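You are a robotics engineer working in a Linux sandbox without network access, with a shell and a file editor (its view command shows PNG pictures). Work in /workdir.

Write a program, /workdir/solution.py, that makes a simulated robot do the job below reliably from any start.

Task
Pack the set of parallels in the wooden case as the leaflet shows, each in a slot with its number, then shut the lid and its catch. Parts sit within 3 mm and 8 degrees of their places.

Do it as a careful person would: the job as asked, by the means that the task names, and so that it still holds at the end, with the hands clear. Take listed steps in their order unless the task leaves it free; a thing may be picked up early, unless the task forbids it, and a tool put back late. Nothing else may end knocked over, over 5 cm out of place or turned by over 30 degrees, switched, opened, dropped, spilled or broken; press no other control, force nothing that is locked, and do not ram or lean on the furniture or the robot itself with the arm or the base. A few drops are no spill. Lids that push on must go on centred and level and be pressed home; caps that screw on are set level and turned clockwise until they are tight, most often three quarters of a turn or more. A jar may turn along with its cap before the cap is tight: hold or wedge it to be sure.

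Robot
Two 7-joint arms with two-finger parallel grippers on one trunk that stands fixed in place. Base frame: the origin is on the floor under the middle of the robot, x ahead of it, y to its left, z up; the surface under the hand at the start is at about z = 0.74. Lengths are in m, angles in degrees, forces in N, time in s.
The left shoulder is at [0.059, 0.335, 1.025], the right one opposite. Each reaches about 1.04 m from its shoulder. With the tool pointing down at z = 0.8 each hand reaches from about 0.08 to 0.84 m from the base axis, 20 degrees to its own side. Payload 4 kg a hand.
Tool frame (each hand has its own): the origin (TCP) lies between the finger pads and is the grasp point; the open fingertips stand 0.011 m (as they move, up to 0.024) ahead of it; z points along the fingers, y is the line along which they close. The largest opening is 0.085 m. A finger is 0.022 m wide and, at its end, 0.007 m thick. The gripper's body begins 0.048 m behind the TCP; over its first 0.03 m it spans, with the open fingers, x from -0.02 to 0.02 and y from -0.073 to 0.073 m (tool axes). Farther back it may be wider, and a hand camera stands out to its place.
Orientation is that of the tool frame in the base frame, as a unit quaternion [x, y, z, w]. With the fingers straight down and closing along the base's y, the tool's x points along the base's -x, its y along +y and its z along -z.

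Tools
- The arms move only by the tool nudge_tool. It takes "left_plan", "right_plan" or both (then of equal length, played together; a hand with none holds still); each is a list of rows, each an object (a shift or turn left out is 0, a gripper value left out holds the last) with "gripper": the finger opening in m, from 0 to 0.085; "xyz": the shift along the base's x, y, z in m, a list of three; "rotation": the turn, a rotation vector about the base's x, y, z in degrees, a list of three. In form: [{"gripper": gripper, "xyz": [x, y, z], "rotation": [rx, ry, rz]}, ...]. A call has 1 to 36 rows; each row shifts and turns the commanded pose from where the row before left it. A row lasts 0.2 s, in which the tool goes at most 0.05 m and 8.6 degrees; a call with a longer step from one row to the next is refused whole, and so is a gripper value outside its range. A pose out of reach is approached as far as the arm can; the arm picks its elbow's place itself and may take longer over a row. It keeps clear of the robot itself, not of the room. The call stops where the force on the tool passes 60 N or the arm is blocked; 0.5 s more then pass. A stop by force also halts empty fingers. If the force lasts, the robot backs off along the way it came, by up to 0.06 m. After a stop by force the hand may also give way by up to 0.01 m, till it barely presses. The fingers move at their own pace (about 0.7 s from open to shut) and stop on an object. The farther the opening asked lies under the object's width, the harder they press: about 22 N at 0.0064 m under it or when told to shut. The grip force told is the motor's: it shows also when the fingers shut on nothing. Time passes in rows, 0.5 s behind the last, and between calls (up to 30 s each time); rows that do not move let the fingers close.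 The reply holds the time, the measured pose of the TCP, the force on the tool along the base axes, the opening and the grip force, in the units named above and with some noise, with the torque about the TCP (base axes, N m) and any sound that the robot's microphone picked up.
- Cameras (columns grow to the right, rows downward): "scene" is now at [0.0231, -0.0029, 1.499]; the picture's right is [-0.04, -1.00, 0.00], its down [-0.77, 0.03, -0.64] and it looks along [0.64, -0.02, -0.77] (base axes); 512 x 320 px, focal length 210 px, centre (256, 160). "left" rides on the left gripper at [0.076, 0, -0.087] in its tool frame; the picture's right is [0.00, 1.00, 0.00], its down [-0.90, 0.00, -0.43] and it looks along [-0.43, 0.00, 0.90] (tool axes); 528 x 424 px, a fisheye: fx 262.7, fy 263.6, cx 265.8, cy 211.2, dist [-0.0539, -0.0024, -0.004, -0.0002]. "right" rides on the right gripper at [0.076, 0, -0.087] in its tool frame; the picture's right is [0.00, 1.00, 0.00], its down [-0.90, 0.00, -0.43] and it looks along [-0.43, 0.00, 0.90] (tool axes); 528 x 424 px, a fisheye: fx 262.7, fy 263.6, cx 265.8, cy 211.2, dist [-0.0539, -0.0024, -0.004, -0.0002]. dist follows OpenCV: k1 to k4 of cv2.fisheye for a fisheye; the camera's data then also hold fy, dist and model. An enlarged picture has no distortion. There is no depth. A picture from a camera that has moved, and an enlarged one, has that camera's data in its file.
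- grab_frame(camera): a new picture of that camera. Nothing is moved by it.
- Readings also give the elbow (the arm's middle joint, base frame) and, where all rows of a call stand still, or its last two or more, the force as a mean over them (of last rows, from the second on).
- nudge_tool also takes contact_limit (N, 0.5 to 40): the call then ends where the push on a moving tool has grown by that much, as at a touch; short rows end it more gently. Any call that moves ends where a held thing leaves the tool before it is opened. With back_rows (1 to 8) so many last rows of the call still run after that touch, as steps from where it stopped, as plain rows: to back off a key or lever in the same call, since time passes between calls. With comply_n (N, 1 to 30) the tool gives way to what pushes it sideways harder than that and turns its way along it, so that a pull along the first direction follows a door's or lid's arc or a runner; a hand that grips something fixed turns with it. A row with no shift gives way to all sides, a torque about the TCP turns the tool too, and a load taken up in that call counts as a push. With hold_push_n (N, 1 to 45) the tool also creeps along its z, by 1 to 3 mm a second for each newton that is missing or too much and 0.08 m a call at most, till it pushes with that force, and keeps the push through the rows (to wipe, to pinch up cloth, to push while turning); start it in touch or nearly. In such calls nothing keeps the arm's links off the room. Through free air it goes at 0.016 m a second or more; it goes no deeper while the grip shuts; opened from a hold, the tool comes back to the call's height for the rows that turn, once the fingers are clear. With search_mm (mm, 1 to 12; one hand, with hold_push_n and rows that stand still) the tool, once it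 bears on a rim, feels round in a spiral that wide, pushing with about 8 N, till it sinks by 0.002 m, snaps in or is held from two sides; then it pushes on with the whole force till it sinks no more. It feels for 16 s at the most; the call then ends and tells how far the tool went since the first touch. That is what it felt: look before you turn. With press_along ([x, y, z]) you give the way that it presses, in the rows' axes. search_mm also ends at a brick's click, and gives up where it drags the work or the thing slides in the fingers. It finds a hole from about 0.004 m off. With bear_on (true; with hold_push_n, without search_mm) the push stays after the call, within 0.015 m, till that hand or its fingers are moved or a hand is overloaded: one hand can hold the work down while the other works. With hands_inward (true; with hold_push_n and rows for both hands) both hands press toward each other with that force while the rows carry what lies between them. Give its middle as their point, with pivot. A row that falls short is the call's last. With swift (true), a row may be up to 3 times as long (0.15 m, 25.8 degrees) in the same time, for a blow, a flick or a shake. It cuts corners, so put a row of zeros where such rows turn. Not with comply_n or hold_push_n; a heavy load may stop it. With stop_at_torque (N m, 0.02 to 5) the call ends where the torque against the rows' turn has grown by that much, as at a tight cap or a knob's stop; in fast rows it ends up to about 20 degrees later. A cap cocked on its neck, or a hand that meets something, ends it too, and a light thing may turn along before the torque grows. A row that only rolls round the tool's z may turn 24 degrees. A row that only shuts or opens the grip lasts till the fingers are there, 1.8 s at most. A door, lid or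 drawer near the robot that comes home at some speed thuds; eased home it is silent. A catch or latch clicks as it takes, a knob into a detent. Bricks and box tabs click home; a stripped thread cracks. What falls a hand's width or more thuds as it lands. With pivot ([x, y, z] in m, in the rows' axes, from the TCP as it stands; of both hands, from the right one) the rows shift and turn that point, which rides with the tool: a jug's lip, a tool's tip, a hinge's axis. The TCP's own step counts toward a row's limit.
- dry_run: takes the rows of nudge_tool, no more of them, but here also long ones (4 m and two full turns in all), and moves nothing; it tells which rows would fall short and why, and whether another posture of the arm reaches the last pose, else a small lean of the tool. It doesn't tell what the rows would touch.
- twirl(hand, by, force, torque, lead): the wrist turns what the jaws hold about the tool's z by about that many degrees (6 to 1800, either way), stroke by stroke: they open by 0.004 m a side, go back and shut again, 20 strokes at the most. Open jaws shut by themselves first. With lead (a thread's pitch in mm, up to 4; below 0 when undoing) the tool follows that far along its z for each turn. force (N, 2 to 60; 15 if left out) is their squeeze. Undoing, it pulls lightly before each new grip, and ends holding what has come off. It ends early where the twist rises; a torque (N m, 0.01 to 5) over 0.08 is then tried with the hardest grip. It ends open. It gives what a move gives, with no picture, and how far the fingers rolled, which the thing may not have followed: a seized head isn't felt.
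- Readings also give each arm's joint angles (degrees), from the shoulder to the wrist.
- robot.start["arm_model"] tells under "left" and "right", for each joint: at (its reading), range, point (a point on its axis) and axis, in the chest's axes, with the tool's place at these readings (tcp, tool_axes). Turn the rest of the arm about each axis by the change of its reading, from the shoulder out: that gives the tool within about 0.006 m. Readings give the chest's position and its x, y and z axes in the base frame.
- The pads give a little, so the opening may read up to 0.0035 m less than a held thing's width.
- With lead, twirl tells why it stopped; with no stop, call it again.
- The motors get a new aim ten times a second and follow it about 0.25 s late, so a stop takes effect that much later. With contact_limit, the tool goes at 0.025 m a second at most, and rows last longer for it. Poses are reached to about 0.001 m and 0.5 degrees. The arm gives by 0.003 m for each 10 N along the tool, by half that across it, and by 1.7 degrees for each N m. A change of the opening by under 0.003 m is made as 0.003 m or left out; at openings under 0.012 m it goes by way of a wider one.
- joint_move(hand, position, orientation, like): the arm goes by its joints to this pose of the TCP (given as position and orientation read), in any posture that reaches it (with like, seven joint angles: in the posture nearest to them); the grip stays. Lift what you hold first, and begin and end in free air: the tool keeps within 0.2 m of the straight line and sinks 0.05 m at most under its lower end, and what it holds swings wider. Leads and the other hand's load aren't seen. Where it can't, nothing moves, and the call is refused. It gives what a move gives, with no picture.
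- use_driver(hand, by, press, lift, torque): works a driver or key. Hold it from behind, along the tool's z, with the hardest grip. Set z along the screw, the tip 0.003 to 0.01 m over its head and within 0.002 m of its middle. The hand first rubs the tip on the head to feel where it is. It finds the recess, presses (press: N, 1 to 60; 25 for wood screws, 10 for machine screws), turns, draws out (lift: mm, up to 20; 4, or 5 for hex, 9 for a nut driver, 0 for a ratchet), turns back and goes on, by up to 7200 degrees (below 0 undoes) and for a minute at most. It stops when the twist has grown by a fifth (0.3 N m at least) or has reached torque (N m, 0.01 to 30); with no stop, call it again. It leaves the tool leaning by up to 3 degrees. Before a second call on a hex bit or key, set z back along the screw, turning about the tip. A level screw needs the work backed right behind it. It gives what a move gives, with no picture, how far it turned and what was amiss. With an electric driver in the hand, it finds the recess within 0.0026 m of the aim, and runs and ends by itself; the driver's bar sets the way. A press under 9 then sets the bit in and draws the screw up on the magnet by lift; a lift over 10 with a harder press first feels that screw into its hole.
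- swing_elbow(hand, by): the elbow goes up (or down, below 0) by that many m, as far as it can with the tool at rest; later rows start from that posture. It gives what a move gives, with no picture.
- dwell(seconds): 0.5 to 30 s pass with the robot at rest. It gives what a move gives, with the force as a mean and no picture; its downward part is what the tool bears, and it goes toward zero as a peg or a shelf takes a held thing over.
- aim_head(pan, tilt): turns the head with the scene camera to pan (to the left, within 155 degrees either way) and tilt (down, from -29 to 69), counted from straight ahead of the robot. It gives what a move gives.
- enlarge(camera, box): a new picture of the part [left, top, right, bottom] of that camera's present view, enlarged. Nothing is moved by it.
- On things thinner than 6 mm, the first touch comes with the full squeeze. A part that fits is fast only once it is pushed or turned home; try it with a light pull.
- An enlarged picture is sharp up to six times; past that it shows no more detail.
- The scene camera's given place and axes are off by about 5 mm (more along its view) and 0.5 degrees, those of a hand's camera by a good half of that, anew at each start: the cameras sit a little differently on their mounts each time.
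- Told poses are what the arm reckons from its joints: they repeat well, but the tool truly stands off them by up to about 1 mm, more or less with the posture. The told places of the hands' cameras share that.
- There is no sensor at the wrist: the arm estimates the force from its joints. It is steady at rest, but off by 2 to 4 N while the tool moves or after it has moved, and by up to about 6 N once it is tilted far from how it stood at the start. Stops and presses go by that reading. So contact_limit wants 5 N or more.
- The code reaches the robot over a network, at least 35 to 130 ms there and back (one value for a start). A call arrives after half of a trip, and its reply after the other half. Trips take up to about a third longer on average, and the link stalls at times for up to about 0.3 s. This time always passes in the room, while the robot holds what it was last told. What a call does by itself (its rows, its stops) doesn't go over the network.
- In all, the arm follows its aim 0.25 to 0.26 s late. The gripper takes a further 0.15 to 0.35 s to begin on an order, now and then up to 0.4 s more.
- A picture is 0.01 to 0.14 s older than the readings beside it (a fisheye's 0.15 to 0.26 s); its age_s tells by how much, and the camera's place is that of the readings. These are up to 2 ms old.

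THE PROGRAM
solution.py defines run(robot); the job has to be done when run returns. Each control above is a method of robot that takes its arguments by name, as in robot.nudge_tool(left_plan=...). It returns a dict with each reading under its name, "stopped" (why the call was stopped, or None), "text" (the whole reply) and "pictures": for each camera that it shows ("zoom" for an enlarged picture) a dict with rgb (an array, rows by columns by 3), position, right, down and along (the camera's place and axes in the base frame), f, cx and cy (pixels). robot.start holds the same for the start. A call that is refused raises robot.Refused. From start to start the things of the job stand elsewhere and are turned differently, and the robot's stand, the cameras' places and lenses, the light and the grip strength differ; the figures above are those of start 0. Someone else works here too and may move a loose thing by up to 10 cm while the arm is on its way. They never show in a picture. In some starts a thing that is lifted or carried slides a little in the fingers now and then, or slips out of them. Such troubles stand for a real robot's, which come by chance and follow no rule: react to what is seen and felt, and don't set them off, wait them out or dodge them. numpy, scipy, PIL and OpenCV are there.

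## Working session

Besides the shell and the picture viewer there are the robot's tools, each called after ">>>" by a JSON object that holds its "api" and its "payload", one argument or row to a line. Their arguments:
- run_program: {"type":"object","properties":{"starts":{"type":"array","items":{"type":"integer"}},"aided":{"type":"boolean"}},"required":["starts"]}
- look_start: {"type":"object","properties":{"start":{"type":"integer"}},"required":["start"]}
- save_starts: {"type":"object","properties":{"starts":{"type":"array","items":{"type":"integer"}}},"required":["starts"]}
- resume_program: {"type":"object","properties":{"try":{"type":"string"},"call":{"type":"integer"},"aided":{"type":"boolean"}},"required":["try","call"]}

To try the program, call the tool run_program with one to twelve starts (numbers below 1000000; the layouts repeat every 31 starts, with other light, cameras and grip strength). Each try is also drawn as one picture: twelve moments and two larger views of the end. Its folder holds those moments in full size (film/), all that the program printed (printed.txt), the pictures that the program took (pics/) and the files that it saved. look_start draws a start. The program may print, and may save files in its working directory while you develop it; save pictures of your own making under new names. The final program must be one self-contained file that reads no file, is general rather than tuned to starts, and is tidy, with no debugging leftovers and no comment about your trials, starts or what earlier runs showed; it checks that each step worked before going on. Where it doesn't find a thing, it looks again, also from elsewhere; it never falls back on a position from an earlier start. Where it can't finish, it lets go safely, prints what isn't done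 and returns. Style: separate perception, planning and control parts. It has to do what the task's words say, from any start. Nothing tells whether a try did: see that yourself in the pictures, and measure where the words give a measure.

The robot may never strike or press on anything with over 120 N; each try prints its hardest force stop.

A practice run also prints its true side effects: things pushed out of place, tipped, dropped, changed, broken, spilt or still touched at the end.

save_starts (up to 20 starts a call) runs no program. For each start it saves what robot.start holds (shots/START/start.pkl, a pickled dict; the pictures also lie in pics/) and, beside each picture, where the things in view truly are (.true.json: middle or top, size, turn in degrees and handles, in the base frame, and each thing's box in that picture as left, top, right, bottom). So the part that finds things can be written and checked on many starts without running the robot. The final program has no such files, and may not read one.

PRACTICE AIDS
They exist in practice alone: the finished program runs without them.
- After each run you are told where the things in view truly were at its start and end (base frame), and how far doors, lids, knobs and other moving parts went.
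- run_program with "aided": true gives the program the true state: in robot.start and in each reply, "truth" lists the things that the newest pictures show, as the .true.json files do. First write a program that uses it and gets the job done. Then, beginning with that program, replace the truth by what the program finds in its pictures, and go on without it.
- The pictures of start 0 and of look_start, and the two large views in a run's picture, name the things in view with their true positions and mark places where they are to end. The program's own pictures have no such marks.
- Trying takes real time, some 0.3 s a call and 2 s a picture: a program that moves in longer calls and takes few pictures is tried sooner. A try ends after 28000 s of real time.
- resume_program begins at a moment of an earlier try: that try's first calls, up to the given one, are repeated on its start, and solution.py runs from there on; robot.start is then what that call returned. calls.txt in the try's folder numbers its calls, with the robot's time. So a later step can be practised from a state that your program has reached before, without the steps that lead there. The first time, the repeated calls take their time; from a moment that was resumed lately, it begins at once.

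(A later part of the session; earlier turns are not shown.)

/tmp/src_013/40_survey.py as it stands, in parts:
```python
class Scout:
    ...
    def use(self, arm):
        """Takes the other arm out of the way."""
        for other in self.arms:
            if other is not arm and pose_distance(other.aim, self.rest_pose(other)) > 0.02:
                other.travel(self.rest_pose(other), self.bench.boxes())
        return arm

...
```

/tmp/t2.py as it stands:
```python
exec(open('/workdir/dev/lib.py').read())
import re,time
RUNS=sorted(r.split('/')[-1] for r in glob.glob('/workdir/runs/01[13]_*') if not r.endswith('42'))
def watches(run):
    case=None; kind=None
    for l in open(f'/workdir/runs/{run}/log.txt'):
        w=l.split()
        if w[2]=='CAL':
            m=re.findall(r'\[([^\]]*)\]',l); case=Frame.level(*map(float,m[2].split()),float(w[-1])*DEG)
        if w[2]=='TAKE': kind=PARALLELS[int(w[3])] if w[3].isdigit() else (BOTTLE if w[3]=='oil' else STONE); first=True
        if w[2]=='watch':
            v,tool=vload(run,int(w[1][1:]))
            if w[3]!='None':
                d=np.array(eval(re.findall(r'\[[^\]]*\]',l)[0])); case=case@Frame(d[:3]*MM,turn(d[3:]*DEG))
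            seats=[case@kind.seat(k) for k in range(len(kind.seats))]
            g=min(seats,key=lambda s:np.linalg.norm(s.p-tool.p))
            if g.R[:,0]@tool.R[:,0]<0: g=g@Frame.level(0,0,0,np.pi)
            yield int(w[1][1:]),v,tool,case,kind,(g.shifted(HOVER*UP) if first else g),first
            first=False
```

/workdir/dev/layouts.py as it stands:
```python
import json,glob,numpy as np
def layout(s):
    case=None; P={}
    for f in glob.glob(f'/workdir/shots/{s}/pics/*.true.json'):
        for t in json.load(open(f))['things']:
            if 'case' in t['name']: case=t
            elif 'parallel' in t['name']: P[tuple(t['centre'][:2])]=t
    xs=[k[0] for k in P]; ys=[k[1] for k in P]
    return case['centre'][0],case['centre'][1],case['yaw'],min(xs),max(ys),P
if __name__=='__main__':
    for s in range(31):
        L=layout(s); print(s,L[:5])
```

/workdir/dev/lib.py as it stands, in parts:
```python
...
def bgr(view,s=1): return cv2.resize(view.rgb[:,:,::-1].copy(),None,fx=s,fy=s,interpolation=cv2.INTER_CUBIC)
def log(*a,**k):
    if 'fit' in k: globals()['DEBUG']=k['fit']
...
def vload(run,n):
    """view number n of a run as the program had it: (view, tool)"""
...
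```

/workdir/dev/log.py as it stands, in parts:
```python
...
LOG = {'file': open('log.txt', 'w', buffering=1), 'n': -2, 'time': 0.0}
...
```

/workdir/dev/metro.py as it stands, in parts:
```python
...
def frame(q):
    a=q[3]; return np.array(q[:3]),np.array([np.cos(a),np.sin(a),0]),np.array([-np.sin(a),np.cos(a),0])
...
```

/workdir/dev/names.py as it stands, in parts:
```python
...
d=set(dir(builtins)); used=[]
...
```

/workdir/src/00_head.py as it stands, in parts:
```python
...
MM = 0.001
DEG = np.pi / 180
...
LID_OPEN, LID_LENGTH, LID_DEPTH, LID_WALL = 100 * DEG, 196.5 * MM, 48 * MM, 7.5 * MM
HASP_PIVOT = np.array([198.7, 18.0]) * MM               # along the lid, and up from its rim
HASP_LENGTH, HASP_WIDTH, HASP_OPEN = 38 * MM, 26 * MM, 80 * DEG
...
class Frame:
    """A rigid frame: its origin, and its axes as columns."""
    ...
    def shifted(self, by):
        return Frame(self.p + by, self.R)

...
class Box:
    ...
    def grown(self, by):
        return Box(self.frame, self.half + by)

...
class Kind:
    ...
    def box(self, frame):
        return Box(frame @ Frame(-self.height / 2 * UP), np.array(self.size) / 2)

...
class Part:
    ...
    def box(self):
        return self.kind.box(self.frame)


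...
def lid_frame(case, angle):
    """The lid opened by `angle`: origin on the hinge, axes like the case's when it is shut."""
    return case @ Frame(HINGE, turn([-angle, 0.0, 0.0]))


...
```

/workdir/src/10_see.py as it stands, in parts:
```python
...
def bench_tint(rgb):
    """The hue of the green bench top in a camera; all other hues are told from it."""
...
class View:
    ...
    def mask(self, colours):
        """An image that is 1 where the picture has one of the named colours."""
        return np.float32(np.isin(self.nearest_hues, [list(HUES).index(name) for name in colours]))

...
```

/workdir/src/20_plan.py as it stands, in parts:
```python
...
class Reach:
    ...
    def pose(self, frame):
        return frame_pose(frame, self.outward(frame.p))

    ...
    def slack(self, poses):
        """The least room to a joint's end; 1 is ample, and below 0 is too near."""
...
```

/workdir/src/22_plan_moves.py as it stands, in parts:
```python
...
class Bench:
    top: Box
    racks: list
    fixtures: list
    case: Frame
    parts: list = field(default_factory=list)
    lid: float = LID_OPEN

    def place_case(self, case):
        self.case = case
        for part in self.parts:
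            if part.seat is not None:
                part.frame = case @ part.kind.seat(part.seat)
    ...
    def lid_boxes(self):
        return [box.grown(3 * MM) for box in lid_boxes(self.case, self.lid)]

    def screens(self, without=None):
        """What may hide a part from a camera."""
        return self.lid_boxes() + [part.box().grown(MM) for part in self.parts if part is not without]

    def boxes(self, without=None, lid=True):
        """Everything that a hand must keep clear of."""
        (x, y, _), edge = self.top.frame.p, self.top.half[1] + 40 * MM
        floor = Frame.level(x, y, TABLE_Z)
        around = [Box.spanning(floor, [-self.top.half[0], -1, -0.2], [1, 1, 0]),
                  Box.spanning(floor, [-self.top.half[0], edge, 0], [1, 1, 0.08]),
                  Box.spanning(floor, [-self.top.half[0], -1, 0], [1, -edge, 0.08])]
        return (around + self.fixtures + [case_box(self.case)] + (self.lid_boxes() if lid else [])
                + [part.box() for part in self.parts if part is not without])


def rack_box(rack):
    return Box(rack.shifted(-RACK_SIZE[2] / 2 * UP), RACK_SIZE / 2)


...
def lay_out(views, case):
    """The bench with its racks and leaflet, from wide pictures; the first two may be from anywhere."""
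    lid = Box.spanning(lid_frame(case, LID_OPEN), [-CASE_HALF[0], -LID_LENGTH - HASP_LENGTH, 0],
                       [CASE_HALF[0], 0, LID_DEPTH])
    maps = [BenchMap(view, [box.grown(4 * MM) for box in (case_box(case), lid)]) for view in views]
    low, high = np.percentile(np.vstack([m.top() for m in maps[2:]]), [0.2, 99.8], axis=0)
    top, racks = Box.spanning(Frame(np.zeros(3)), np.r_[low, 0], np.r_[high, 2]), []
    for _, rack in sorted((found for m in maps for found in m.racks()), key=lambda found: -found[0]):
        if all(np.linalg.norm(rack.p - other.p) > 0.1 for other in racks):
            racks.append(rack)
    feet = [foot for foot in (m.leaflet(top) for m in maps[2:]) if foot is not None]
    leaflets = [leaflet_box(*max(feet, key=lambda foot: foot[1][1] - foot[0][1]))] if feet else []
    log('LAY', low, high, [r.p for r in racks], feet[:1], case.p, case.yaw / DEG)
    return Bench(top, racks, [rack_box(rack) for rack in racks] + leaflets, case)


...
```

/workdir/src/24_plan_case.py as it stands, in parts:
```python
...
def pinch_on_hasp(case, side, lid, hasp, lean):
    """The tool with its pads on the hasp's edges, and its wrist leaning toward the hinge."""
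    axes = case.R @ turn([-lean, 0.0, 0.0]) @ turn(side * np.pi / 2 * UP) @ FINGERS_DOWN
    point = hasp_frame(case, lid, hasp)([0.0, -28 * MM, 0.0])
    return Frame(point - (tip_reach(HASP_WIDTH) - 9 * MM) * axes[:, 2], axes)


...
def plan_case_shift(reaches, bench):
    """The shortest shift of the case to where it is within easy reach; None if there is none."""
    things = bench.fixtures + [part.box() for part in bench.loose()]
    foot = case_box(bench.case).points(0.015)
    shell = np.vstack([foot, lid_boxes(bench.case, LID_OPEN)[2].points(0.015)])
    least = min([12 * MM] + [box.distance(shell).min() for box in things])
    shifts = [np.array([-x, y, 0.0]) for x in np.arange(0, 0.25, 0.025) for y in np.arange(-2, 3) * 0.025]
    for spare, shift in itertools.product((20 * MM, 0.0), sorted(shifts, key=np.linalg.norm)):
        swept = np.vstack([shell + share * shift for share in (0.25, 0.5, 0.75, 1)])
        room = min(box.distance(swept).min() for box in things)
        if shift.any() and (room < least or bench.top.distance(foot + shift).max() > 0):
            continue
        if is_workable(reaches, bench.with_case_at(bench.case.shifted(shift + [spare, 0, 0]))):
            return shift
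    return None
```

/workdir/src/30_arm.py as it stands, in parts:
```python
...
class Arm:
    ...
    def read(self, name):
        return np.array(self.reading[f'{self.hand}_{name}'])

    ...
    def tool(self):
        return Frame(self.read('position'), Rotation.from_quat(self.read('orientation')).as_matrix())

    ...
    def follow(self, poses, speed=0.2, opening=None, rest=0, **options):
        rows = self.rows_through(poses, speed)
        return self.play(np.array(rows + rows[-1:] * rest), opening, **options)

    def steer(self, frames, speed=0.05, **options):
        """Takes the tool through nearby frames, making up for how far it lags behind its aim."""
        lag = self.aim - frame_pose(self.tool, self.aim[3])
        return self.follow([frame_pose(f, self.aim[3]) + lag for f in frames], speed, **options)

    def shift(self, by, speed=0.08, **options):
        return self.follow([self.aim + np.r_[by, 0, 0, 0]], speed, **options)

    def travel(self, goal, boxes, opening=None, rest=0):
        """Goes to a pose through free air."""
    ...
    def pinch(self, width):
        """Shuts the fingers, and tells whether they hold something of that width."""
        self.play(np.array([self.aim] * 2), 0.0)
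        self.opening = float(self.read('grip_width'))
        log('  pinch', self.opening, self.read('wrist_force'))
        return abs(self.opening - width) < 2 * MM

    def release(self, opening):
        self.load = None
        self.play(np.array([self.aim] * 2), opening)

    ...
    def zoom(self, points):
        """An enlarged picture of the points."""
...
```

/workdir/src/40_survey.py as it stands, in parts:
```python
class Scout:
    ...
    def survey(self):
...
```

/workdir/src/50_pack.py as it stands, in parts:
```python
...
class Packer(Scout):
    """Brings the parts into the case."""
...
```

```bash
cd /workdir; cat src/30_arm.py src/40_survey.py src/50_pack.py; cat dev/build.sh dev/log.py dev/lib.py
```

```text
# ======================================================================================
# Control
# ======================================================================================
class Arm:
    """One arm with its gripper and camera."""

    def __init__(self, robot, hand):
        self.robot, self.hand, self.reading = robot, hand, robot.start
        model = robot.start['arm_model'][hand]
        chest = Frame(np.array(robot.start['chest position']), np.array(robot.start['chest axes']).T)
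        self.reach = Reach(chest(model['point'][1]))
        self.side = np.sign(self.reach.shoulder[1])
        self.roll_sign = np.sign(np.dot(model['axis'][6], model['tool_axes'][2]))
        self.load = None                # the part in the fingers, in the tool's frame
        self.opening = float(self.read('grip_width'))
        self.aim = self.measured_pose()
        self.mount, self.tint = Frame(np.zeros(3)), bench_tint(robot.start['pictures'][hand]['rgb'])
        self.first_view = self.view(robot.start['pictures'][hand])

    def read(self, name):
        return np.array(self.reading[f'{self.hand}_{name}'])

    @property
    def tool(self):
        return Frame(self.read('position'), Rotation.from_quat(self.read('orientation')).as_matrix())

    def measured_pose(self):
        roll = self.roll_sign * self.read('joint angles')[6] * DEG
        return frame_pose(self.tool, self.reach.outward(self.tool.p) - roll)

    def balls(self):
        points = np.zeros((0, 3)) if self.load is None else self.load.box().points(15 * MM)
        return np.vstack([hand_balls(self.opening), np.c_[points, np.zeros(len(points))]])

    # ---- moving ----
    def play(self, poses, opening=None, **options):
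        """Runs one row for each pose; tells whether it got to the end without a stop."""
        for first in range(0, len(poses), 36):
            part = np.vstack([self.aim, poses[first:first + 36]])
            axes = Rotation.from_matrix(pose_axes(part))
            turns = (axes[1:] * axes[:-1].inv()).as_rotvec(degrees=True)
            rows = [{'xyz': shift.tolist(), 'rotation': spin.tolist()}
                    for shift, spin in zip(np.diff(part[:, :3], axis=0), turns)]
            if opening is not None and first == 0:
                self.opening = rows[0]['gripper'] = float(opening)
            self.reading = self.robot.nudge_tool(**{f'{self.hand}_plan': rows}, **options)
            log(reply=self.reading, arm=self)
            stopped = self.reading['stopped'] or 'out of reach' in self.reading['text']
            self.aim = frame_pose(self.tool, self.measured_pose()[3]) if stopped else part[-1]
            self.feel_load()
            if stopped:
                return False
        return True

    def feel_load(self):
        if self.load is not None and self.read('grip_width') < self.opening - 2.5 * MM:
            kind, self.load = self.load.kind, None
            raise Lost(kind, self.tool.p, 'slipped out of the fingers')

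    def rows_through(self, poses, speed):
        """Row poses along straight lines through the poses, eased at every corner."""
        rows, start = [], self.aim
        for goal in poses:
            d = goal - start
            count = max(np.linalg.norm(d[:3]) / (0.2 * speed),
                        (abs(d[3]) + np.linalg.norm(d[4:])) / (8 * DEG))
            count = int(np.ceil(count)) + 1
            pace = np.minimum(np.minimum(np.arange(count), np.arange(count)[::-1]) + 1, 2.0)
            rows.extend(start + np.cumsum(pace)[:, None] / pace.sum() * d)
            start = goal
        return rows

    def follow(self, poses, speed=0.2, opening=None, rest=0, **options):
        rows = self.rows_through(poses, speed)
        return self.play(np.array(rows + rows[-1:] * rest), opening, **options)

    def steer(self, frames, speed=0.05, **options):
        """Takes the tool through nearby frames, making up for how far it lags behind its aim."""
        lag = self.aim - frame_pose(self.tool, self.aim[3])
        return self.follow([frame_pose(f, self.aim[3]) + lag for f in frames], speed, **options)

    def shift(self, by, speed=0.08, **options):
        return self.follow([self.aim + np.r_[by, 0, 0, 0]], speed, **options)

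    def travel(self, goal, boxes, opening=None, rest=0):
        """Goes to a pose through free air."""
        self.raise_elbow()
        balls = self.balls() if opening is None else np.vstack([self.balls(), hand_balls(opening)])
        route = find_route(self.reach, self.aim, goal, balls, boxes)
        if not self.follow(route, 0.2, opening, rest):
            raise Trouble(f'the {self.hand} arm was stopped on its way')
        self.raise_elbow()

    def raise_elbow(self):
        poses = self.aim[None]
        sag = self.reach.joints(poses, pose_axes(poses))[0][0, 2] - self.read('elbow')[2]
        if sag > 0.03:
            self.reading = self.robot.swing_elbow(hand=self.hand, by=float(sag))
            log('  elbow', self.hand, sag)
            self.feel_load()

    def untwist(self):
        """Leaves a posture with the shoulder turned back to front, which has little range."""
        if abs(self.read('joint angles')[0]) > 90:
            like = [0, 20, 0, 85, 0, 75, float(self.read('joint angles')[6])]
            self.reading = self.robot.joint_move(hand=self.hand, position=self.tool.p.tolist(),
                                                 orientation=self.read('orientation').tolist(), like=like)
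            log('UNTWIST', self.reading['text'])
            self.aim = self.measured_pose()

    # ---- gripping ----
    def pinch(self, width):
        """Shuts the fingers, and tells whether they hold something of that width."""
        self.play(np.array([self.aim] * 2), 0.0)
        self.opening = float(self.read('grip_width'))
        log('  pinch', self.opening, self.read('wrist_force'))
        return abs(self.opening - width) < 2 * MM

    def release(self, opening):
        self.load = None
        self.play(np.array([self.aim] * 2), opening)

    # ---- looking ----
    def view(self, picture):
        """A view of a picture just taken, its camera's place reckoned from this arm's tool."""
        axes = np.array([picture['right'], picture['down'], picture['along']]).T @ CAMERA_AXES.T
        log(picture=picture, arm=self)
        return View({**picture, 'position': self.tool.p + axes @ CAMERA_PLACE}, self.mount, self.tint,
                    finger_boxes(self.tool, self.opening))

    def look(self):
        return self.view(self.robot.grab_frame(camera=self.hand)['pictures'][self.hand])

    def zoom(self, points):
        """An enlarged picture of the points."""
        camera = self.tool @ Frame(CAMERA_PLACE, CAMERA_AXES) @ self.mount
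        pixels = self.first_view.pixels(camera.local(points))
        size = np.array(self.first_view.rgb.shape[1::-1])
        low, high = np.clip(pixels.min(axis=0), 0, size), np.clip(pixels.max(axis=0), 0, size)
        half = np.clip((high - low).max() / 2 + 4, 70, size.min() / 2 - 1)
        middle = np.clip((low + high) / 2, half, size - half)
        box = [int(v) for v in np.r_[middle - half, middle + half]]
        return self.view(self.robot.enlarge(camera=self.hand, box=box)['pictures']['zoom'])


class Scout:
    """Moves the hands' cameras about to find out where things are."""

    def __init__(self, robot):
        self.arms = [Arm(robot, 'left'), Arm(robot, 'right')]
        self.reaches = [arm.reach for arm in self.arms]
        self.bench = None

    # ---- sharing the room ----
    def rest(self, arm):
        pose = np.array([0.42, 0.48 * arm.side, TABLE_Z + 0.33, 0.0, 0.0, 0.0])
        if pose_distance(arm.aim, pose) > 0.02:
            arm.travel(pose, self.bench.boxes())

    def use(self, arm):
        """Takes the other arm out of this one's way."""
        self.rest(self.arms[1 - self.arms.index(arm)])
        return arm

    def arm_of(self, reach):
        return self.use(self.arms[self.reaches.index(reach)])

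    def nearest_arm(self, point):
        return min(self.arms, key=lambda arm: abs(point[1] - arm.reach.shoulder[1]))

    def overlook(self, arm, x, y):
        """The pose that puts a hand's camera high over a place of the bench."""
        eye = np.array([x, y, TABLE_Z + 0.45])
        pose = np.r_[eye, 0.0, 20 * DEG * heading(arm.reach.outward(eye))[:2]]
        pose[:3] -= pose_axes(pose)[0] @ CAMERA_PLACE
        return pose

    def close_views(self, arm, points, eyes, yaws=None):
        """Up to three enlarged pictures of the points, each from another place."""
        boxes, tried = self.bench.boxes(), []
        for pose in vantages(arm.reach, arm.aim, points, eyes, arm.balls(), boxes,
                             self.bench.lid_boxes(), yaws):
            eye = pose_frame(pose)(CAMERA_PLACE)
            if all(np.linalg.norm((eye - other)[:2]) > 0.04 for other in tried):
                tried.append(eye)
                self.use(arm).travel(pose, boxes, rest=2)
                yield arm.zoom(points)
            if len(tried) == 3:
                return

    # ---- the first look round ----
    def survey(self):
        views = [arm.first_view for arm in self.arms]
        for arm in self.arms:
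            arm.follow([np.r_[arm.aim[:2], TABLE_Z + 0.4, arm.aim[3:]]])
            arm.untwist()
            arm.follow([self.overlook(arm, 0.65, 0.33 * arm.side)], rest=1)
            views.append(arm.look())
        left = self.arms[0]
        for x, y in ((0.68, 0.03), (0.76, 0.1), (0.6, 0.0)):
            left.follow([self.overlook(left, x, y)], rest=1)
            views.append(left.look())
            case = find_case(views[-1])
            if case is not None:
                break
        else:
            raise Trouble('the case was not found')
        self.bench = lay_out(views, case)
        for arm in self.arms:
            self.calibrate(arm)
        self.read_racks()
        for kind in (STONE, BOTTLE):
            self.search(kind, views=views)

    def calibrate(self, arm):
        """Finds how a hand's camera sits on its mount, by the case as seen from two sides."""
        views, cases = [], []
        for side in (1, -1, 1, -1):
            case = self.bench.case
            points, eyes = case(1.15 * ARROWS[[0, 7, 24, 31]]), eyes_over(case.p, 0.2)
            yaws = arm.reach.outward(case.p) + side * np.arange(70, 111, 20) * DEG
            view = next(self.close_views(arm, points, eyes, yaws), None)
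            if view is not None:
                _, rough = match_case(view, case, 0.16, np.arange(-2, 3) * DEG, MM)
                views.append(view)
                cases.append(refine_case(view, rough, rough.p, []))
            if view is None or cases[-1] is None:
                self.find_case_again(arm)
                views, cases = [], []
            if len(views) == 2:
                arm.mount, case = fit_mount(views, cases)
                log('CAL', arm.hand, arm.mount.p / MM, Rotation.from_matrix(arm.mount.R).as_rotvec(degrees=True), case.p, case.yaw / DEG)
                return self.bench.place_case(case)
        raise Trouble('the case could not be seen closely')

    def read_racks(self):
        """Notes the parallels that stand in the racks."""
        found = []
        for rack in self.bench.racks:
            top, best = rack.shifted(20 * MM * UP), []
            points = Box(top, np.array([0.13, 0.055, 0.0])).points()
            for view in self.close_views(self.nearest_arm(rack.p), points, eyes_over(top.p, 0.24)):
                best = max(best, find_parallels(view, rack), key=len)
                if len(best) == len(SIZES):
                    break
            found += best
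        self.bench.parts += name_parallels(found)
        log('RACK', [(p.kind.name[:2], (p.frame.p[:2] / MM).round().tolist()) for p in self.bench.parts])

    # ---- looking again ----
    def find_case_again(self, arm):
        last = self.bench.case.p
        for shift in (0, 0, 0), (0.06, 0.06, 0), (-0.06, -0.06, 0):
            self.use(arm).travel(self.overlook(arm, *(last + shift)[:2]), self.bench.boxes(), rest=2)
            case = find_case(arm.look())
            log('CASE AGAIN', show(case and self.bench.case.inverse() @ case))
            if case is not None:
                return self.bench.place_case(case)
        raise Trouble('the case was not found again')

    def wide_views(self, near):
        """Pictures from high over the bench, the first of them near a point."""
        places = [np.array([x, y]) for x in (0.55, 0.75) for y in (-0.3, -0.1, 0.1, 0.3)]
        for place in sorted(places, key=lambda place: np.linalg.norm(place - near[:2])):
            arm = self.use(self.nearest_arm(place))
            arm.travel(self.overlook(arm, *place), self.bench.boxes(), rest=2)
            yield arm.look()

    def search(self, kind, near=None, views=()):
        """Finds a part of a kind that is not where it was last seen, and notes it."""
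        bench, tried = self.bench, []
        middle = bench.case.p if near is None else near
        for some in itertools.chain([views], ([view] for view in self.wide_views(middle))):
            spots = [spot for view in some for spot in sightings(view, kind, bench.top, bench.screens())]
            log('SPOTS', kind.name, [(p[:2].round(3).tolist(), round(a * 1e6)) for p, a in spots])
            for point, _ in sorted(spots, key=lambda spot: -spot[1])[:3]:
                if all(np.linalg.norm(point - other) > 0.03 for other in tried):
                    tried.append(point)
                    if self.examine(kind, point):
                        return
        raise Trouble(f'the {kind.name} was not found')

    def examine(self, kind, point):
        """Looks for a part near a point in two close pictures, and notes it if it is there."""
        points = Box(Frame(point), np.array([0.07, 0.07, 0.0])).points()
        views = list(itertools.islice(self.close_views(self.nearest_arm(point), points, eyes_around(point, 0.19)), 2))
        frame = find_part(views, kind, point, self.bench.screens()) if len(views) == 2 else None
        if frame is not None:
            self.bench.parts.append(Part(kind, frame))
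        return frame is not None


def way_in(kind, goal):
    """The frames by which a part enters its seat: over it, one bottom corner in, and level."""
    corner = np.array([kind.size[0] / 2, 0.0, -kind.height])

    def stage(inset, depth, rise):
        tilted = Frame(np.zeros(3)).turned([0.0, rise * MM / kind.size[0], 0.0], corner)
        return goal @ tilted.shifted([-inset * MM, 0.0, RECESS_DEPTH - depth * MM])

    if kind.is_round:
        return [stage(0, depth, 0) for depth in (-2.5, 2, 3, 3.5)]
    return [stage(4, -2.5, 7.5), stage(4, 3.5, 7.5), stage(-1.2, 3.5, 7.5), stage(-1.2, 3.5, 0)]


class Packer(Scout):
    """Brings the parts into the case."""

    def grasp(self, arm, move):
        """Looks at a part closely, and takes it between the fingers."""
        bench, part, grip, kind = self.bench, move.part, move.grip, move.part.kind
        above = (move.start @ grip.tool).shifted(LIFT * UP)
        arm.travel(arm.reach.pose(above), bench.boxes(), grip.opening, rest=2)
        bench.parts.remove(part)
        view = arm.zoom(kind.box(move.start).grown(9 * MM).points())
        frame, clear = fit_part([view], kind, move.start, leeway(2, 1.5, 0.3, 0, 0.1, 1), bench.screens())
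        log('TAKE', kind.name, arm.hand, show(move.start.inverse() @ frame), round(clear, 2), 'cost', round(move.cost, 2))
        if clear < 0.3:
            raise Lost(kind, move.start.p, 'is not where it was')
        frame.p[2] = move.start.p[2]
        tool = frame @ grip.tool
        reached = arm.steer([tool.shifted(18 * MM * UP), tool], contact_limit=12, rest=1)
        held = grip.tool.inverse()
        held = held.shifted(((arm.tool.inverse() @ frame).p - held.p) * [1, 0, 1])
        if not (reached and arm.pinch(grip.width)):
            arm.release(grip.opening)
            arm.shift(LIFT * UP)
            raise Lost(kind, frame.p, 'did not come between the fingers')
        arm.load = Part(kind, held)

    def measure_case(self, arm, points, screens=()):
        """Looks at the case around some points; the view, and whether the case was there."""
        bench, middle = self.bench, points.mean(axis=0)
        ahead = (2 * middle + arm.tool(CAMERA_PLACE)) / 3
        marks = ARROWS[np.argsort(np.linalg.norm((bench.case(ARROWS) - ahead)[:, :2], axis=1))[:9]]
        view = arm.zoom(np.vstack([points, bench.case(marks + 8 * MM * unit(marks - marks.mean(axis=0)))]))
        case = refine_case(view, bench.case, middle, bench.screens() + list(screens))
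        log('  case', show(case and bench.case.inverse() @ case))
        if case is not None:
            bench.place_case(case)
        return view, case is not None

    def watch(self, arm):
        """Measures the held part and the case under it; the part's frame in the tool's."""
        kind, frame = arm.load.kind, arm.tool @ arm.load.frame
        box = kind.box(frame).grown(2 * MM)
        view, found = self.measure_case(arm, box.grown(4 * MM).points(), [box])
        return arm.tool.inverse() @ fit_held(view, kind, frame), found

    def insert(self, arm, held, goal):
        """Lowers the held part into its seat, and tells whether it went all the way."""
        over, dipped, *rest = [stage @ held.inverse() for stage in way_in(arm.load.kind, goal)]
        for tools, limit in (([over], 12), ([over], 12), ([dipped], 12), (rest, 25)):
            free = arm.steer(tools, 0.02, rest=1, contact_limit=limit)
            log('  stage', free, show(held.inverse() @ tools[-1].inverse() @ arm.tool @ held), arm.read('wrist_force'))
            if not free:
                return False
        arm.shift(-7.5 * MM * UP, 0.02, rest=1, contact_limit=15)
        log('  seat', show(goal.inverse() @ arm.tool @ held), arm.read('wrist_force'))
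        return goal.local(arm.tool(held.p))[2] < 1.8 * MM

    def deliver(self, arm, seat):
        """Puts the held part into one of its seats, and looks whether it sits there."""
        bench, kind, sure = self.bench, arm.load.kind, False
        grip = Grip(arm.load.frame.inverse(), arm.opening, 0.0)
        for tries_left in (3, 2, 1, 0):
            cost, goal = placings(arm.reach, bench, arm.load, bench.case @ kind.seat(seat), [grip])[0]
            if np.isinf(cost):
                raise Trouble(f'the place of the {kind.name} is out of reach')
            place, door = bench.case.inverse() @ goal, goal.shifted(door_shift(bench.case, goal))
            arm.travel(arm.reach.pose(door @ grip.tool), bench.boxes(), rest=2)
            held, found = self.watch(arm)
            if not (found or sure):
                self.find_case_again(arm)
                sure = True
                continue
            arm.steer([(bench.case @ place).shifted(HOVER * UP) @ held.inverse()], rest=2, contact_limit=12)
            held, _ = self.watch(arm)
            if self.insert(arm, held, bench.case @ place):
                break
            arm.shift(HOVER * UP)
        else:
            raise Trouble(f'the {kind.name} does not go into its place')
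        arm.shift(1.5 * MM * UP)
        arm.release(grip.opening)
        arm.shift(HOVER * UP)
        bench.parts.append(Part(kind, bench.case @ kind.seat(seat), seat))
        self.inspect(arm, bench.parts[-1])

    def inspect(self, arm, part):
        """Makes sure, by a look from the side, that a packed part sits in its seat."""
        bench, kind = self.bench, part.kind
        points, across = part.box().grown(6 * MM).points(), part.frame.R[:, 1]
        eyes = eyes_around(part.frame.p, 0.15, [across, -across])
        for pose in itertools.islice(vantages(arm.reach, arm.aim, points, eyes, arm.balls(), bench.boxes(),
                                              bench.lid_boxes()), 1):
            arm.travel(pose, bench.boxes(), rest=2)
            view, _ = self.measure_case(arm, points)
            if is_seated(view, kind, part.frame, bench.screens(without=part)):
                return
        bench.parts.remove(part)
        raise Lost(kind, part.frame.p, 'does not sit in its place')

    def pack_one(self, kind):
        moves = plan_moves(self.reaches, self.bench, kind)
        if not moves:
            raise Trouble(f'the {kind.name} is out of reach')
        move = min(moves, key=lambda move: np.linalg.norm(self.arms[self.reaches.index(move.reach)].aim[:2] - self.bench.case.p[:2]))
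        arm = self.arm_of(move.reach)
        self.grasp(arm, move)
        arm.shift(LIFT * UP)
        self.deliver(arm, move.seat)


#!/bin/bash
# build.sh [extra files...]: joins src/*.py (+ extras) into solution.py
cd /workdir; cat src/*.py "$@" > solution.py; python3 -m py_compile solution.py && wc -l solution.py
python3 dev/names.py

import pickle, time
np.set_printoptions(precision=4, suppress=True, linewidth=200, legacy='1.25')
LOG = {'file': open('log.txt', 'w', buffering=1), 'n': -2, 'time': 0.0}


def show(frame):
    if frame is None: return None
    return np.r_[frame.p / MM, Rotation.from_matrix(frame.R).as_rotvec(degrees=True)].round(1).tolist()


def log(*words, picture=None, arm=None, reply=None, plan=None, **_):
    if plan is not None and LOG.get('plans'): words = ('plan', plan)
    if reply is not None:
        LOG['time'] = reply['time_s']
        heard = [l for l in reply['text'].split('\n') if 'heard' in l]
        stop = reply['stopped'] and 'changed by as much' not in reply['stopped']
        if stop or heard or 'out of reach' in reply['text']:
            words = ('!!', arm.hand, reply['stopped'], heard, 'out of reach' in reply['text'] and 'OUT OF REACH', arm.read('joint angles'))
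    if picture is not None:
        LOG['n'] += 1
        meta = {k: v for k, v in picture.items() if k != 'rgb'}
        job = LOG.get('job'); b = job and job.bench
        state = b and dict(case=(b.case.p, b.case.R), top=(b.top.frame.p, b.top.half), racks=[(r.p, r.R) for r in b.racks], lid=b.lid,
                           parts=[(p.kind.name, p.frame.p, p.frame.R, p.seat) for p in b.parts])
        load = arm.load and (arm.load.kind.name, arm.load.frame.p, arm.load.frame.R)
        if LOG['n'] > 0:
            pickle.dump((meta, arm.hand, (arm.tool.p, arm.tool.R), (arm.mount.p, arm.mount.R), arm.tint, arm.opening, state, load), open(f'v{LOG["n"]:03d}.pkl', 'wb'))
    if words:
        print(f'{LOG["time"]:6.1f} v{LOG["n"]:03d}', *words, file=LOG['file'])
import sys,json,glob,pickle,cv2,numpy as np
np.set_printoptions(precision=4,suppress=True,linewidth=200)
for f in sorted(glob.glob('/workdir/src/*.py')): exec(compile(open(f).read(),f,'exec'))
def pic(path):
    path=path[:-4] if path.endswith('.png') else path
    d=json.load(open(path+'.json')); d={k:(np.array(v) if isinstance(v,list) else v) for k,v in d.items()}
    d['rgb']=cv2.imread(path+'.png')[:,:,::-1].copy(); return d
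def draw_box(im,view,box,col=(0,0,255),s=1):
    c=np.array(list(itertools.product(*[(-h,h) for h in box.half])))
    for i in range(8):
        for j in range(i):
            if (c[i]!=c[j]).sum()==1:
                u=(view.project(box.frame(np.linspace(c[i],c[j],12)))+0.5)*s-0.5
                cv2.polylines(im,[(u*16).astype(np.int32)],False,col,1,cv2.LINE_AA,4)
def bgr(view,s=1): return cv2.resize(view.rgb[:,:,::-1].copy(),None,fx=s,fy=s,interpolation=cv2.INTER_CUBIC)
def log(*a,**k):
    if 'fit' in k: globals()['DEBUG']=k['fit']
def show(frame):
    return None if frame is None else np.r_[frame.p / MM, Rotation.from_matrix(frame.R).as_rotvec(degrees=True)].round(2).tolist()
def pngs(run): return [f for f in sorted(glob.glob(f'/workdir/runs/{run}/pics/*.png'),key=lambda f:int(f.split('/')[-1].split('_')[0])) if not f.split('/')[-1].startswith('000')]
def vload(run,n):
    """view number n of a run as the program had it: (view, tool)"""
    meta,hand,tool,mount,tint,*more=pickle.load(open(f'/workdir/runs/{run}/v{n:03d}.pkl','rb')); tool=Frame(*tool)
    axes=np.array([meta['right'],meta['down'],meta['along']]).T@CAMERA_AXES.T
    p={**meta,'rgb':cv2.imread(pngs(run)[n-1])[:,:,::-1].copy(),'position':tool.p+axes@CAMERA_PLACE}
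    v=View(p,Frame(*mount),tint,finger_boxes(tool,more[0] if more else 0.085)); v.bench=v.load=None
    if more and more[1]:
        d=more[1]; racks=[Frame(*r) for r in d['racks']]
        v.bench=Bench(Box(Frame(d['top'][0]),d['top'][1]),racks,[rack_box(r) for r in racks],Frame(*d['case']),[Part(KINDS[k],Frame(p,R),s) for k,p,R,s in d['parts']],d['lid'])
    if more and more[2]: v.load=Part(KINDS[more[2][0]],Frame(*more[2][1:]))
    return v,tool
KINDS={k.name:k for k in (STONE,BOTTLE,*PARALLELS.values())}
def draw_fit(im,view,s=1,k=0):
    outlines,frame,sup=DEBUG; o=outlines[k]; sup=sup[sum(len(x) for x in outlines[:k]):]
    for p,v in zip(view.project(frame(o[:,0])),sup): cv2.circle(im,tuple((((p+.5)*s-.5)*16).astype(int)),24,(0,int(255*min(1,v*2)),int(255*max(0,1-v*2))),-1,cv2.LINE_AA,4)
```

View /workdir/start0/pics/000_scene.png

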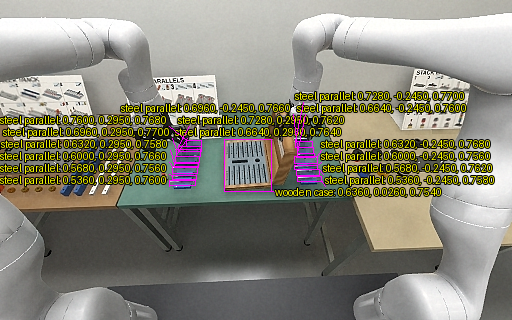

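```bash
cd /workdir; cat dev/exp2.py; cat /tmp/t16.py; cat dev/sim.py; python3 dev/layouts.py | cut -c1-170; ls runs
```

```text
import pickle, time
def run(robot):
    arms={h:Arm(robot,h) for h in('left','right')}
    TABLE=[Box.spanning(Frame(np.zeros(3)),[0.2,-1,0],[1.5,1,TABLE_Z])]
    SKY=TABLE+[Box.spanning(Frame(np.zeros(3)),[0.35,-0.45,0],[1.5,0.6,1.03])]
    def eye(arm,x,y,z,lean):
        out=arm.reach.outward([x,y,z]); pose=np.r_[x,y,z,0,lean*DEG*heading(out)[:2]]
        pose[:3]-=pose_axes(pose)[0]@CAMERA_PLACE; return pose
    for h,a in arms.items():
        s=1 if h=='left' else -1
        up=a.aim.copy(); up[2]=1.10; a.follow([up,eye(a,0.58,0.33*s,1.19,5)],rest=1); a.look()
    L,R=arms['left'],arms['right']; home={h:a.aim.copy() for h,a in arms.items()}
    R.travel(eye(R,0.68,-0.02,1.18,15),SKY,rest=1)
    case=find_case(R.look()); print(case.p,case.yaw/DEG)
    lid=lid_boxes(case,LID_OPEN)
    low=[Box.spanning(Frame(np.zeros(3)),[0.3,-0.6,0],[1.5,0.6,0.80])]
    boxes=TABLE+lid+low
    pts=case(ARROWS[[0,7,24,31]]*1.15); out=R.reach.outward(case.p); views=[];cases=[]
    for yaws in (np.array([60,80,100,120]),-np.array([60,80,100,120])):
        R.travel(next(vantages(R.reach,R.aim,pts,0.24,R.balls(),boxes,lid,out+yaws*DEG)),boxes,rest=2)
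        v=R.zoom(pts); sc,c=match_insert(v,case,0.15,np.arange(-2,2.1,0.5)*DEG,1*MM); views.append(v); cases.append(refine_case(v,c))
    R.mount,case,e=fit_mount(views,cases); print(case.p,case.yaw/DEG)
    # left watches from the near side
    L.travel(np.r_[0.36,0.22,0.93,150*DEG,25*DEG,-20*DEG],boxes,rest=1)
    front=-case.R[:,1]; yaw=azimuth(front); o=R.reach.outward(case.p); yaw=o+wrap(yaw-o)
    def at(tip,lean):
        pose=np.r_[tip,yaw,lean*front[:2]]; pose[:3]-=pose_axes(pose)[0][:,2]*tip_reach(0); return pose
    def arc(th,gap=0.0):
        lean=np.clip(th-70*DEG,0,30*DEG)
        rise=11*MM*abs(np.sin(th-lean))
        return at(lid_frame(case,th)([0,-178*MM,LID_DEPTH+rise+gap]),lean)
    def say(n,a=R): print(n,a.reading['time_s'],a.reading['stopped'],a.read('wrist_force'),[l for l in a.reading['text'].split('\n') if 'ound' in l or 'click' in l or 'thud' in l])
    R.grip(0.0)
    R.travel(arc(100*DEG,18*MM),boxes,rest=2); say('behind'); L.look()
    th0=100
    for th in (85,72,60,45,25):
        R.follow([arc(t*DEG) for t in np.linspace(th0,th,5)],0.05,rest=2,contact_limit=15); say(th)
        R.follow([arc(th*DEG,15*MM)],0.05,rest=5); say('back'); L.look(); th0=th
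    R.follow([arc(t*DEG) for t in np.linspace(th0,-2,6)],0.05,rest=2,contact_limit=10); say('shut'); print(case.local(R.tool([0,0,tip_reach(0)]))/MM)
    R.follow([arc(0,40*MM)],0.05); L.look()
    pivot=np.array([0,HINGE[1]-HASP_PIVOT[0],HASP_PIVOT[1]])
    def hasp(a,gap=0.0,r=24*MM):
        d=np.array([0,-np.sin(a),-np.cos(a)]); n=np.array([0,-np.cos(a),np.sin(a)])
        return at(case(pivot+r*d+(2*MM+gap)*n+[0,-11*MM,0]),0.0)
    up=hasp(90*DEG,50*MM); R.follow([up],0.1,rest=2); R.zoom(case(pivot+np.array([[-.04,-.06,-.03],[.04,.03,.03]]))); 
    cz=lambda: L.zoom(case(pivot+np.array([[-.04,-.06,-.04],[.04,.03,.04]])))
    cz()
    a0=90
    R.follow([hasp(a0*DEG,8*MM)],0.1)
    for a in (60,30,10,-8):
        R.follow([hasp(t*DEG) for t in np.linspace(a0,a,4)],0.03,rest=2,contact_limit=15); say(f'hasp{a}'); print(case.local(R.tool([0,0,tip_reach(0)]))/MM); cz(); a0=a
    R.follow([hasp(0,15*MM)],0.05,rest=3); cz()
    R.follow([hasp(0,15*MM)+[0,0,0.1,0,0,0]],0.1,rest=3); cz()
exec(open('/tmp/t2.py').read())
for run in RUNS[int(sys.argv[1])::2]:
    vs=[vload(run,k)[0] for k in (1,2,3)]
    for v in vs: v.tint=bench_tint(v.rgb)
    b=lay_out(vs[:2]+vs,find_case(vs[2]))
    for kind in (STONE,BOTTLE):
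        print(run[-2:],len(b.racks),kind.name[4:6],[[(*(p[:2]*100).round().astype(int).tolist(),round(a*1e6)) for p,a in sightings(v,kind,b.top,b.screens())] for v in vs])
# offline planning on the known layouts
exec(open('/workdir/dev/lib.py').read())
sys.path.insert(0,'/workdir/dev'); from layouts import layout
import time
REACHES=[Reach([0.059,0.335,1.025]),Reach([0.059,-0.335,1.025])]
def bench_of(s):
    cx,cy,yaw,x0,yl,_=layout(s)
    case=Frame.level(cx,cy,INSERT_Z,yaw*DEG)@Frame(np.array([0,0.003,0]))
    top=Box.spanning(Frame(np.zeros(3)),[x0-0.09,yl-0.70,0],[x0+0.51,yl+0.26,2])
    racks=[Frame.level(x0+0.112,y,TABLE_Z+0.015) for y in (yl,yl-0.54)]
    b=Bench(top,racks,[rack_box(r) for r in racks]+[leaflet_box([x0+0.295,yl-0.085],[0,yl+0.26])],case)
    for y,order in ((yl,(26,18,38,22,34,46,30,42)),(yl-0.54,(22,30,18,42,26,38,46,34))):
        for k,size in enumerate(order): b.parts.append(Part(PARALLELS[size],Frame.level(x0+0.032*k,y,RACK_FLOOR_Z+size*MM,np.pi/2)))
    return b
0 (0.636, 0.026, -177.0, 0.536, 0.295)
1 (0.679, -0.017, 82.0, 0.536, 0.245)
2 (0.676, 0.027, 79.0, 0.486, 0.295)
3 (0.68, 0.015, 36.0, 0.486, 0.295)
4 (0.733, -0.041, 87.0, 0.486, 0.245)
5 (0.692, 0.086, 178.0, 0.536, 0.345)
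6 (0.669, -0.057, -2.0, 0.486, 0.295)
7 (0.62, 0.006, -12.0, 0.486, 0.295)
8 (0.722, -0.113, 150.0, 0.486, 0.195)
9 (0.62, 0.036, -172.0, 0.486, 0.295)
10 (0.684, -0.003, 165.0, 0.486, 0.295)
11 (0.616, 0.033, 170.0, 0.486, 0.345)
12 (0.597, -0.014, -7.0, 0.486, 0.295)
13 (0.664, 0.036, 176.0, 0.486, 0.295)
14 (0.636, -0.011, 103.0, 0.486, 0.295)
15 (0.609, 0.131, 93.0, 0.486, 0.345)
16 (0.629, -0.021, -25.0, 0.486, 0.295)
17 (0.704, 0.065, 28.0, 0.486, 0.345)
18 (0.638, -0.013, 179.0, 0.486, 0.245)
19 (0.774, -0.021, 102.0, 0.486, 0.245)
20 (0.68, 0.027, 178.0, 0.486, 0.245)
21 (0.578, 0.048, 175.0, 0.486, 0.295)
22 (0.694, -0.005, 87.0, 0.486, 0.295)
23 (0.602, -0.006, 27.0, 0.486, 0.295)
24 (0.692, -0.035, -22.0, 0.536, 0.245)
25 (0.778, -0.002, 127.0, 0.486, 0.295)
26 (0.495, -0.036, 89.0, 0.386, 0.195)
27 (0.653, 0.096, 160.0, 0.486, 0.345)
28 (0.577, -0.047, -8.0, 0.486, 0.195)
29 (0.667, -0.006, 126.0, 0.486, 0.295)
30 (0.663, -0.046, 81.0, 0.536, 0.245)
003_start22
004_start0
005_start5
006_start21
007_start19
007_start5
007_start7
008_start21
009_start28
010_start28
011_start0
011_start12
011_start13
011_start16
011_start23
011_start7
012_start12
013_start12
013_start34
013_start36
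013_start37
013_start40
013_start41
013_start42
013_start43
013_start45
013_start46
013_start49
013_start51
```

```bash
cd /workdir; export OMP_NUM_THREADS=1; cat /tmp/t2.py; cat > /tmp/t17.py <<'E'
exec(open('/workdir/dev/lib.py').read())
ims=[]
for run in ('013_start12','013_start43','013_start34'):
    row=[]
    for k in (1,3):
        v=vload(run,k)[0]; v.tint=bench_tint(v.rgb)
        im=bgr(v)
        m=v.mask(('cap',))>0; o=v.mask(('oil',))>0; s=v.mask(('stone',))>0
        im2=im//2; im2[m]=(0,0,255); im2[o]=(0,255,255); im2[s]=(255,0,255)
        row+= [im[0:330,60:460],im2[0:330,60:460]]
    ims.append(np.hstack(row))
cv2.imwrite('pics/a.png',np.vstack(ims))
E
python3 /tmp/t17.py
```

```text
exec(open('/workdir/dev/lib.py').read())
import re,time
RUNS=sorted(r.split('/')[-1] for r in glob.glob('/workdir/runs/01[13]_*') if not r.endswith('42'))
def watches(run):
    case=None; kind=None
    for l in open(f'/workdir/runs/{run}/log.txt'):
        w=l.split()
        if w[2]=='CAL':
            m=re.findall(r'\[([^\]]*)\]',l); case=Frame.level(*map(float,m[2].split()),float(w[-1])*DEG)
        if w[2]=='TAKE': kind=PARALLELS[int(w[3])] if w[3].isdigit() else (BOTTLE if w[3]=='oil' else STONE); first=True
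        if w[2]=='watch':
            v,tool=vload(run,int(w[1][1:]))
            if w[3]!='None':
                d=np.array(eval(re.findall(r'\[[^\]]*\]',l)[0])); case=case@Frame(d[:3]*MM,turn(d[3:]*DEG))
            seats=[case@kind.seat(k) for k in range(len(kind.seats))]
            g=min(seats,key=lambda s:np.linalg.norm(s.p-tool.p))
            if g.R[:,0]@tool.R[:,0]<0: g=g@Frame.level(0,0,0,np.pi)
            yield int(w[1][1:]),v,tool,case,kind,(g.shifted(HOVER*UP) if first else g),first
            first=False
```

View /workdir/pics/a.png

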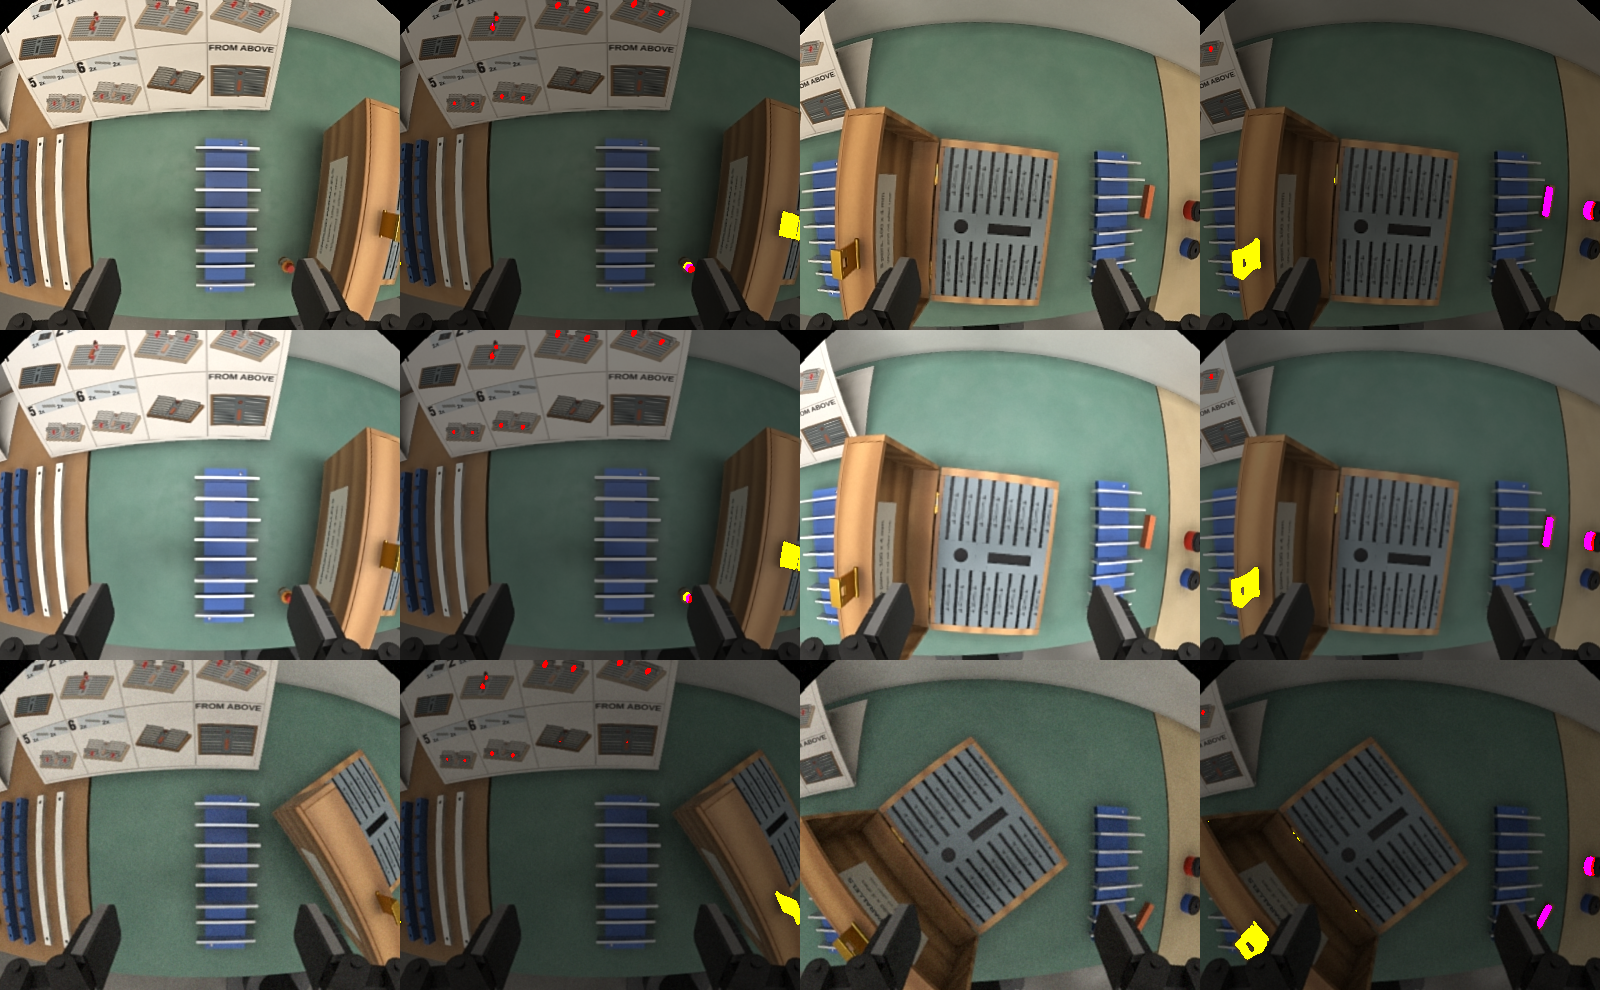

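```bash
cd /workdir; python3 - <<'E'
import re
p='src/22_plan_moves.py'; s=open(p).read()
s=s.replace("""    racks: list
    fixtures: list
    case: Frame""","""    racks: list
    leaflets: list
    case: Frame""")
s=s.replace('''        """What may hide a part from a camera."""
        return self.lid_boxes() + [part.box().grown(MM) for part in self.parts if part is not without]
''','''        """What may hide a part from a camera."""
        others = [part.box().grown(MM) for part in self.parts if part is not without]
        return self.lid_boxes() + self.leaflets + others

    def fixtures(self):
        return [rack_box(rack) for rack in self.racks] + self.leaflets
''')
s=s.replace("around + self.fixtures +","around + self.fixtures() +")
s=s.replace("return Bench(top, racks, [rack_box(rack) for rack in racks] + leaflets, case)","return Bench(top, racks, leaflets, case)")
open(p,'w').write(s)
p='src/24_plan_case.py'; s=open(p).read()
s=s.replace("bench.fixtures +","bench.fixtures() +"); open(p,'w').write(s)
p='dev/sim.py'; s=open(p).read()
s=s.replace("[rack_box(r) for r in racks]+[leaflet_box","[leaflet_box"); open(p,'w').write(s)
p='dev/lib.py'; s=open(p).read()
s=s.replace("racks,[rack_box(r) for r in racks],Frame(*d['case'])","racks,[Box(Frame(p,R),h) for p,R,h in d.get('leaflets',[])],Frame(*d['case'])"); open(p,'w').write(s)
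p='dev/log.py'; s=open(p).read()
s=s.replace("lid=b.lid,","lid=b.lid, leaflets=[(l.frame.p, l.frame.R, l.half) for l in b.leaflets],"); open(p,'w').write(s)
E
cat > dev/exp5.py <<'E'

def run(robot):
    job = Packer(robot); LOG['job'] = job
    try:
        job.survey()
    except Trouble as t:
        log('TROUBLE', t)
    bench = job.bench; case = bench.case
    front = -case.R[:, 1]
    arm = job.use(job.arms[0] if front[1] > 0 else job.arms[1])
    lean = -30 * DEG
    side = max((-1, 1), key=lambda s: arm.reach.slack(arm.reach.pose(pinch_on_hasp(case, s, LID_OPEN, HASP_OPEN, lean)))[0])
    T = lambda lid, hasp, l=lean: pinch_on_hasp(case, side, lid * DEG, hasp * DEG, l)
    def say(n):
        log(n, 'F', (arm.read('wrist_force') @ case.R).round(1), 'M', (arm.read('torque') @ case.R).round(2), 'w', arm.read('grip_width'),
            'off', ((arm.tool.p - arm.aim[:3]) @ case.R / MM).round(1), arm.reading['stopped'])
    t0 = T(100, 80)
    arm.travel(arm.reach.pose(t0.shifted(-40 * MM * t0.R[:, 2])), bench.boxes(), HASP_WIDTH + 16 * MM, rest=2)
    pts = lambda lid: lid_frame(case, lid * DEG)(np.array([[x, -HASP_PIVOT[0] + y, HASP_PIVOT[1] + z] for x in (-.03, .03) for y in (-.045, .02) for z in (-.03, .03)]))
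    arm.zoom(pts(100))
    arm.steer([t0], rest=2, contact_limit=10); say('at')
    arm.pinch(HASP_WIDTH); say('pinched'); arm.zoom(pts(100))
    for a in (90, 100, 110, 120):
        arm.follow([arm.reach.pose(T(100, a, lean + (a - 80) * DEG))], 0.05, rest=3); say(f'hasp {a}'); arm.zoom(pts(100))
        if abs(arm.read('torque') @ case.R[:, 0]) > 0.5: break
    arm.follow([arm.reach.pose(T(100, b, lean + (b - 80) * DEG)) for b in np.linspace(a, 80, 4)], 0.05, rest=3); say('back'); arm.zoom(pts(100))
    last = 100
    for lid in (90, 80, 70, 55, 40, 25, 10, 3, 0):
        arm.follow([arm.reach.pose(T(l, min(80 + 100 - l, 100))) for l in np.linspace(last, lid, 3)[1:]], 0.05, rest=3); say(f'lid {lid}'); arm.zoom(pts(lid)); last = lid
        if np.linalg.norm(arm.read('wrist_force')) > 25: break
    arm.release(HASP_WIDTH + 16 * MM); say('released'); arm.zoom(pts(0))
    arm.shift(-40 * MM * arm.tool.R[:, 2], rest=2); arm.zoom(pts(0))
E
dev/build.sh dev/log.py dev/exp5.py
```

```text
1708 solution.py
ATTR? arm shape 830
```

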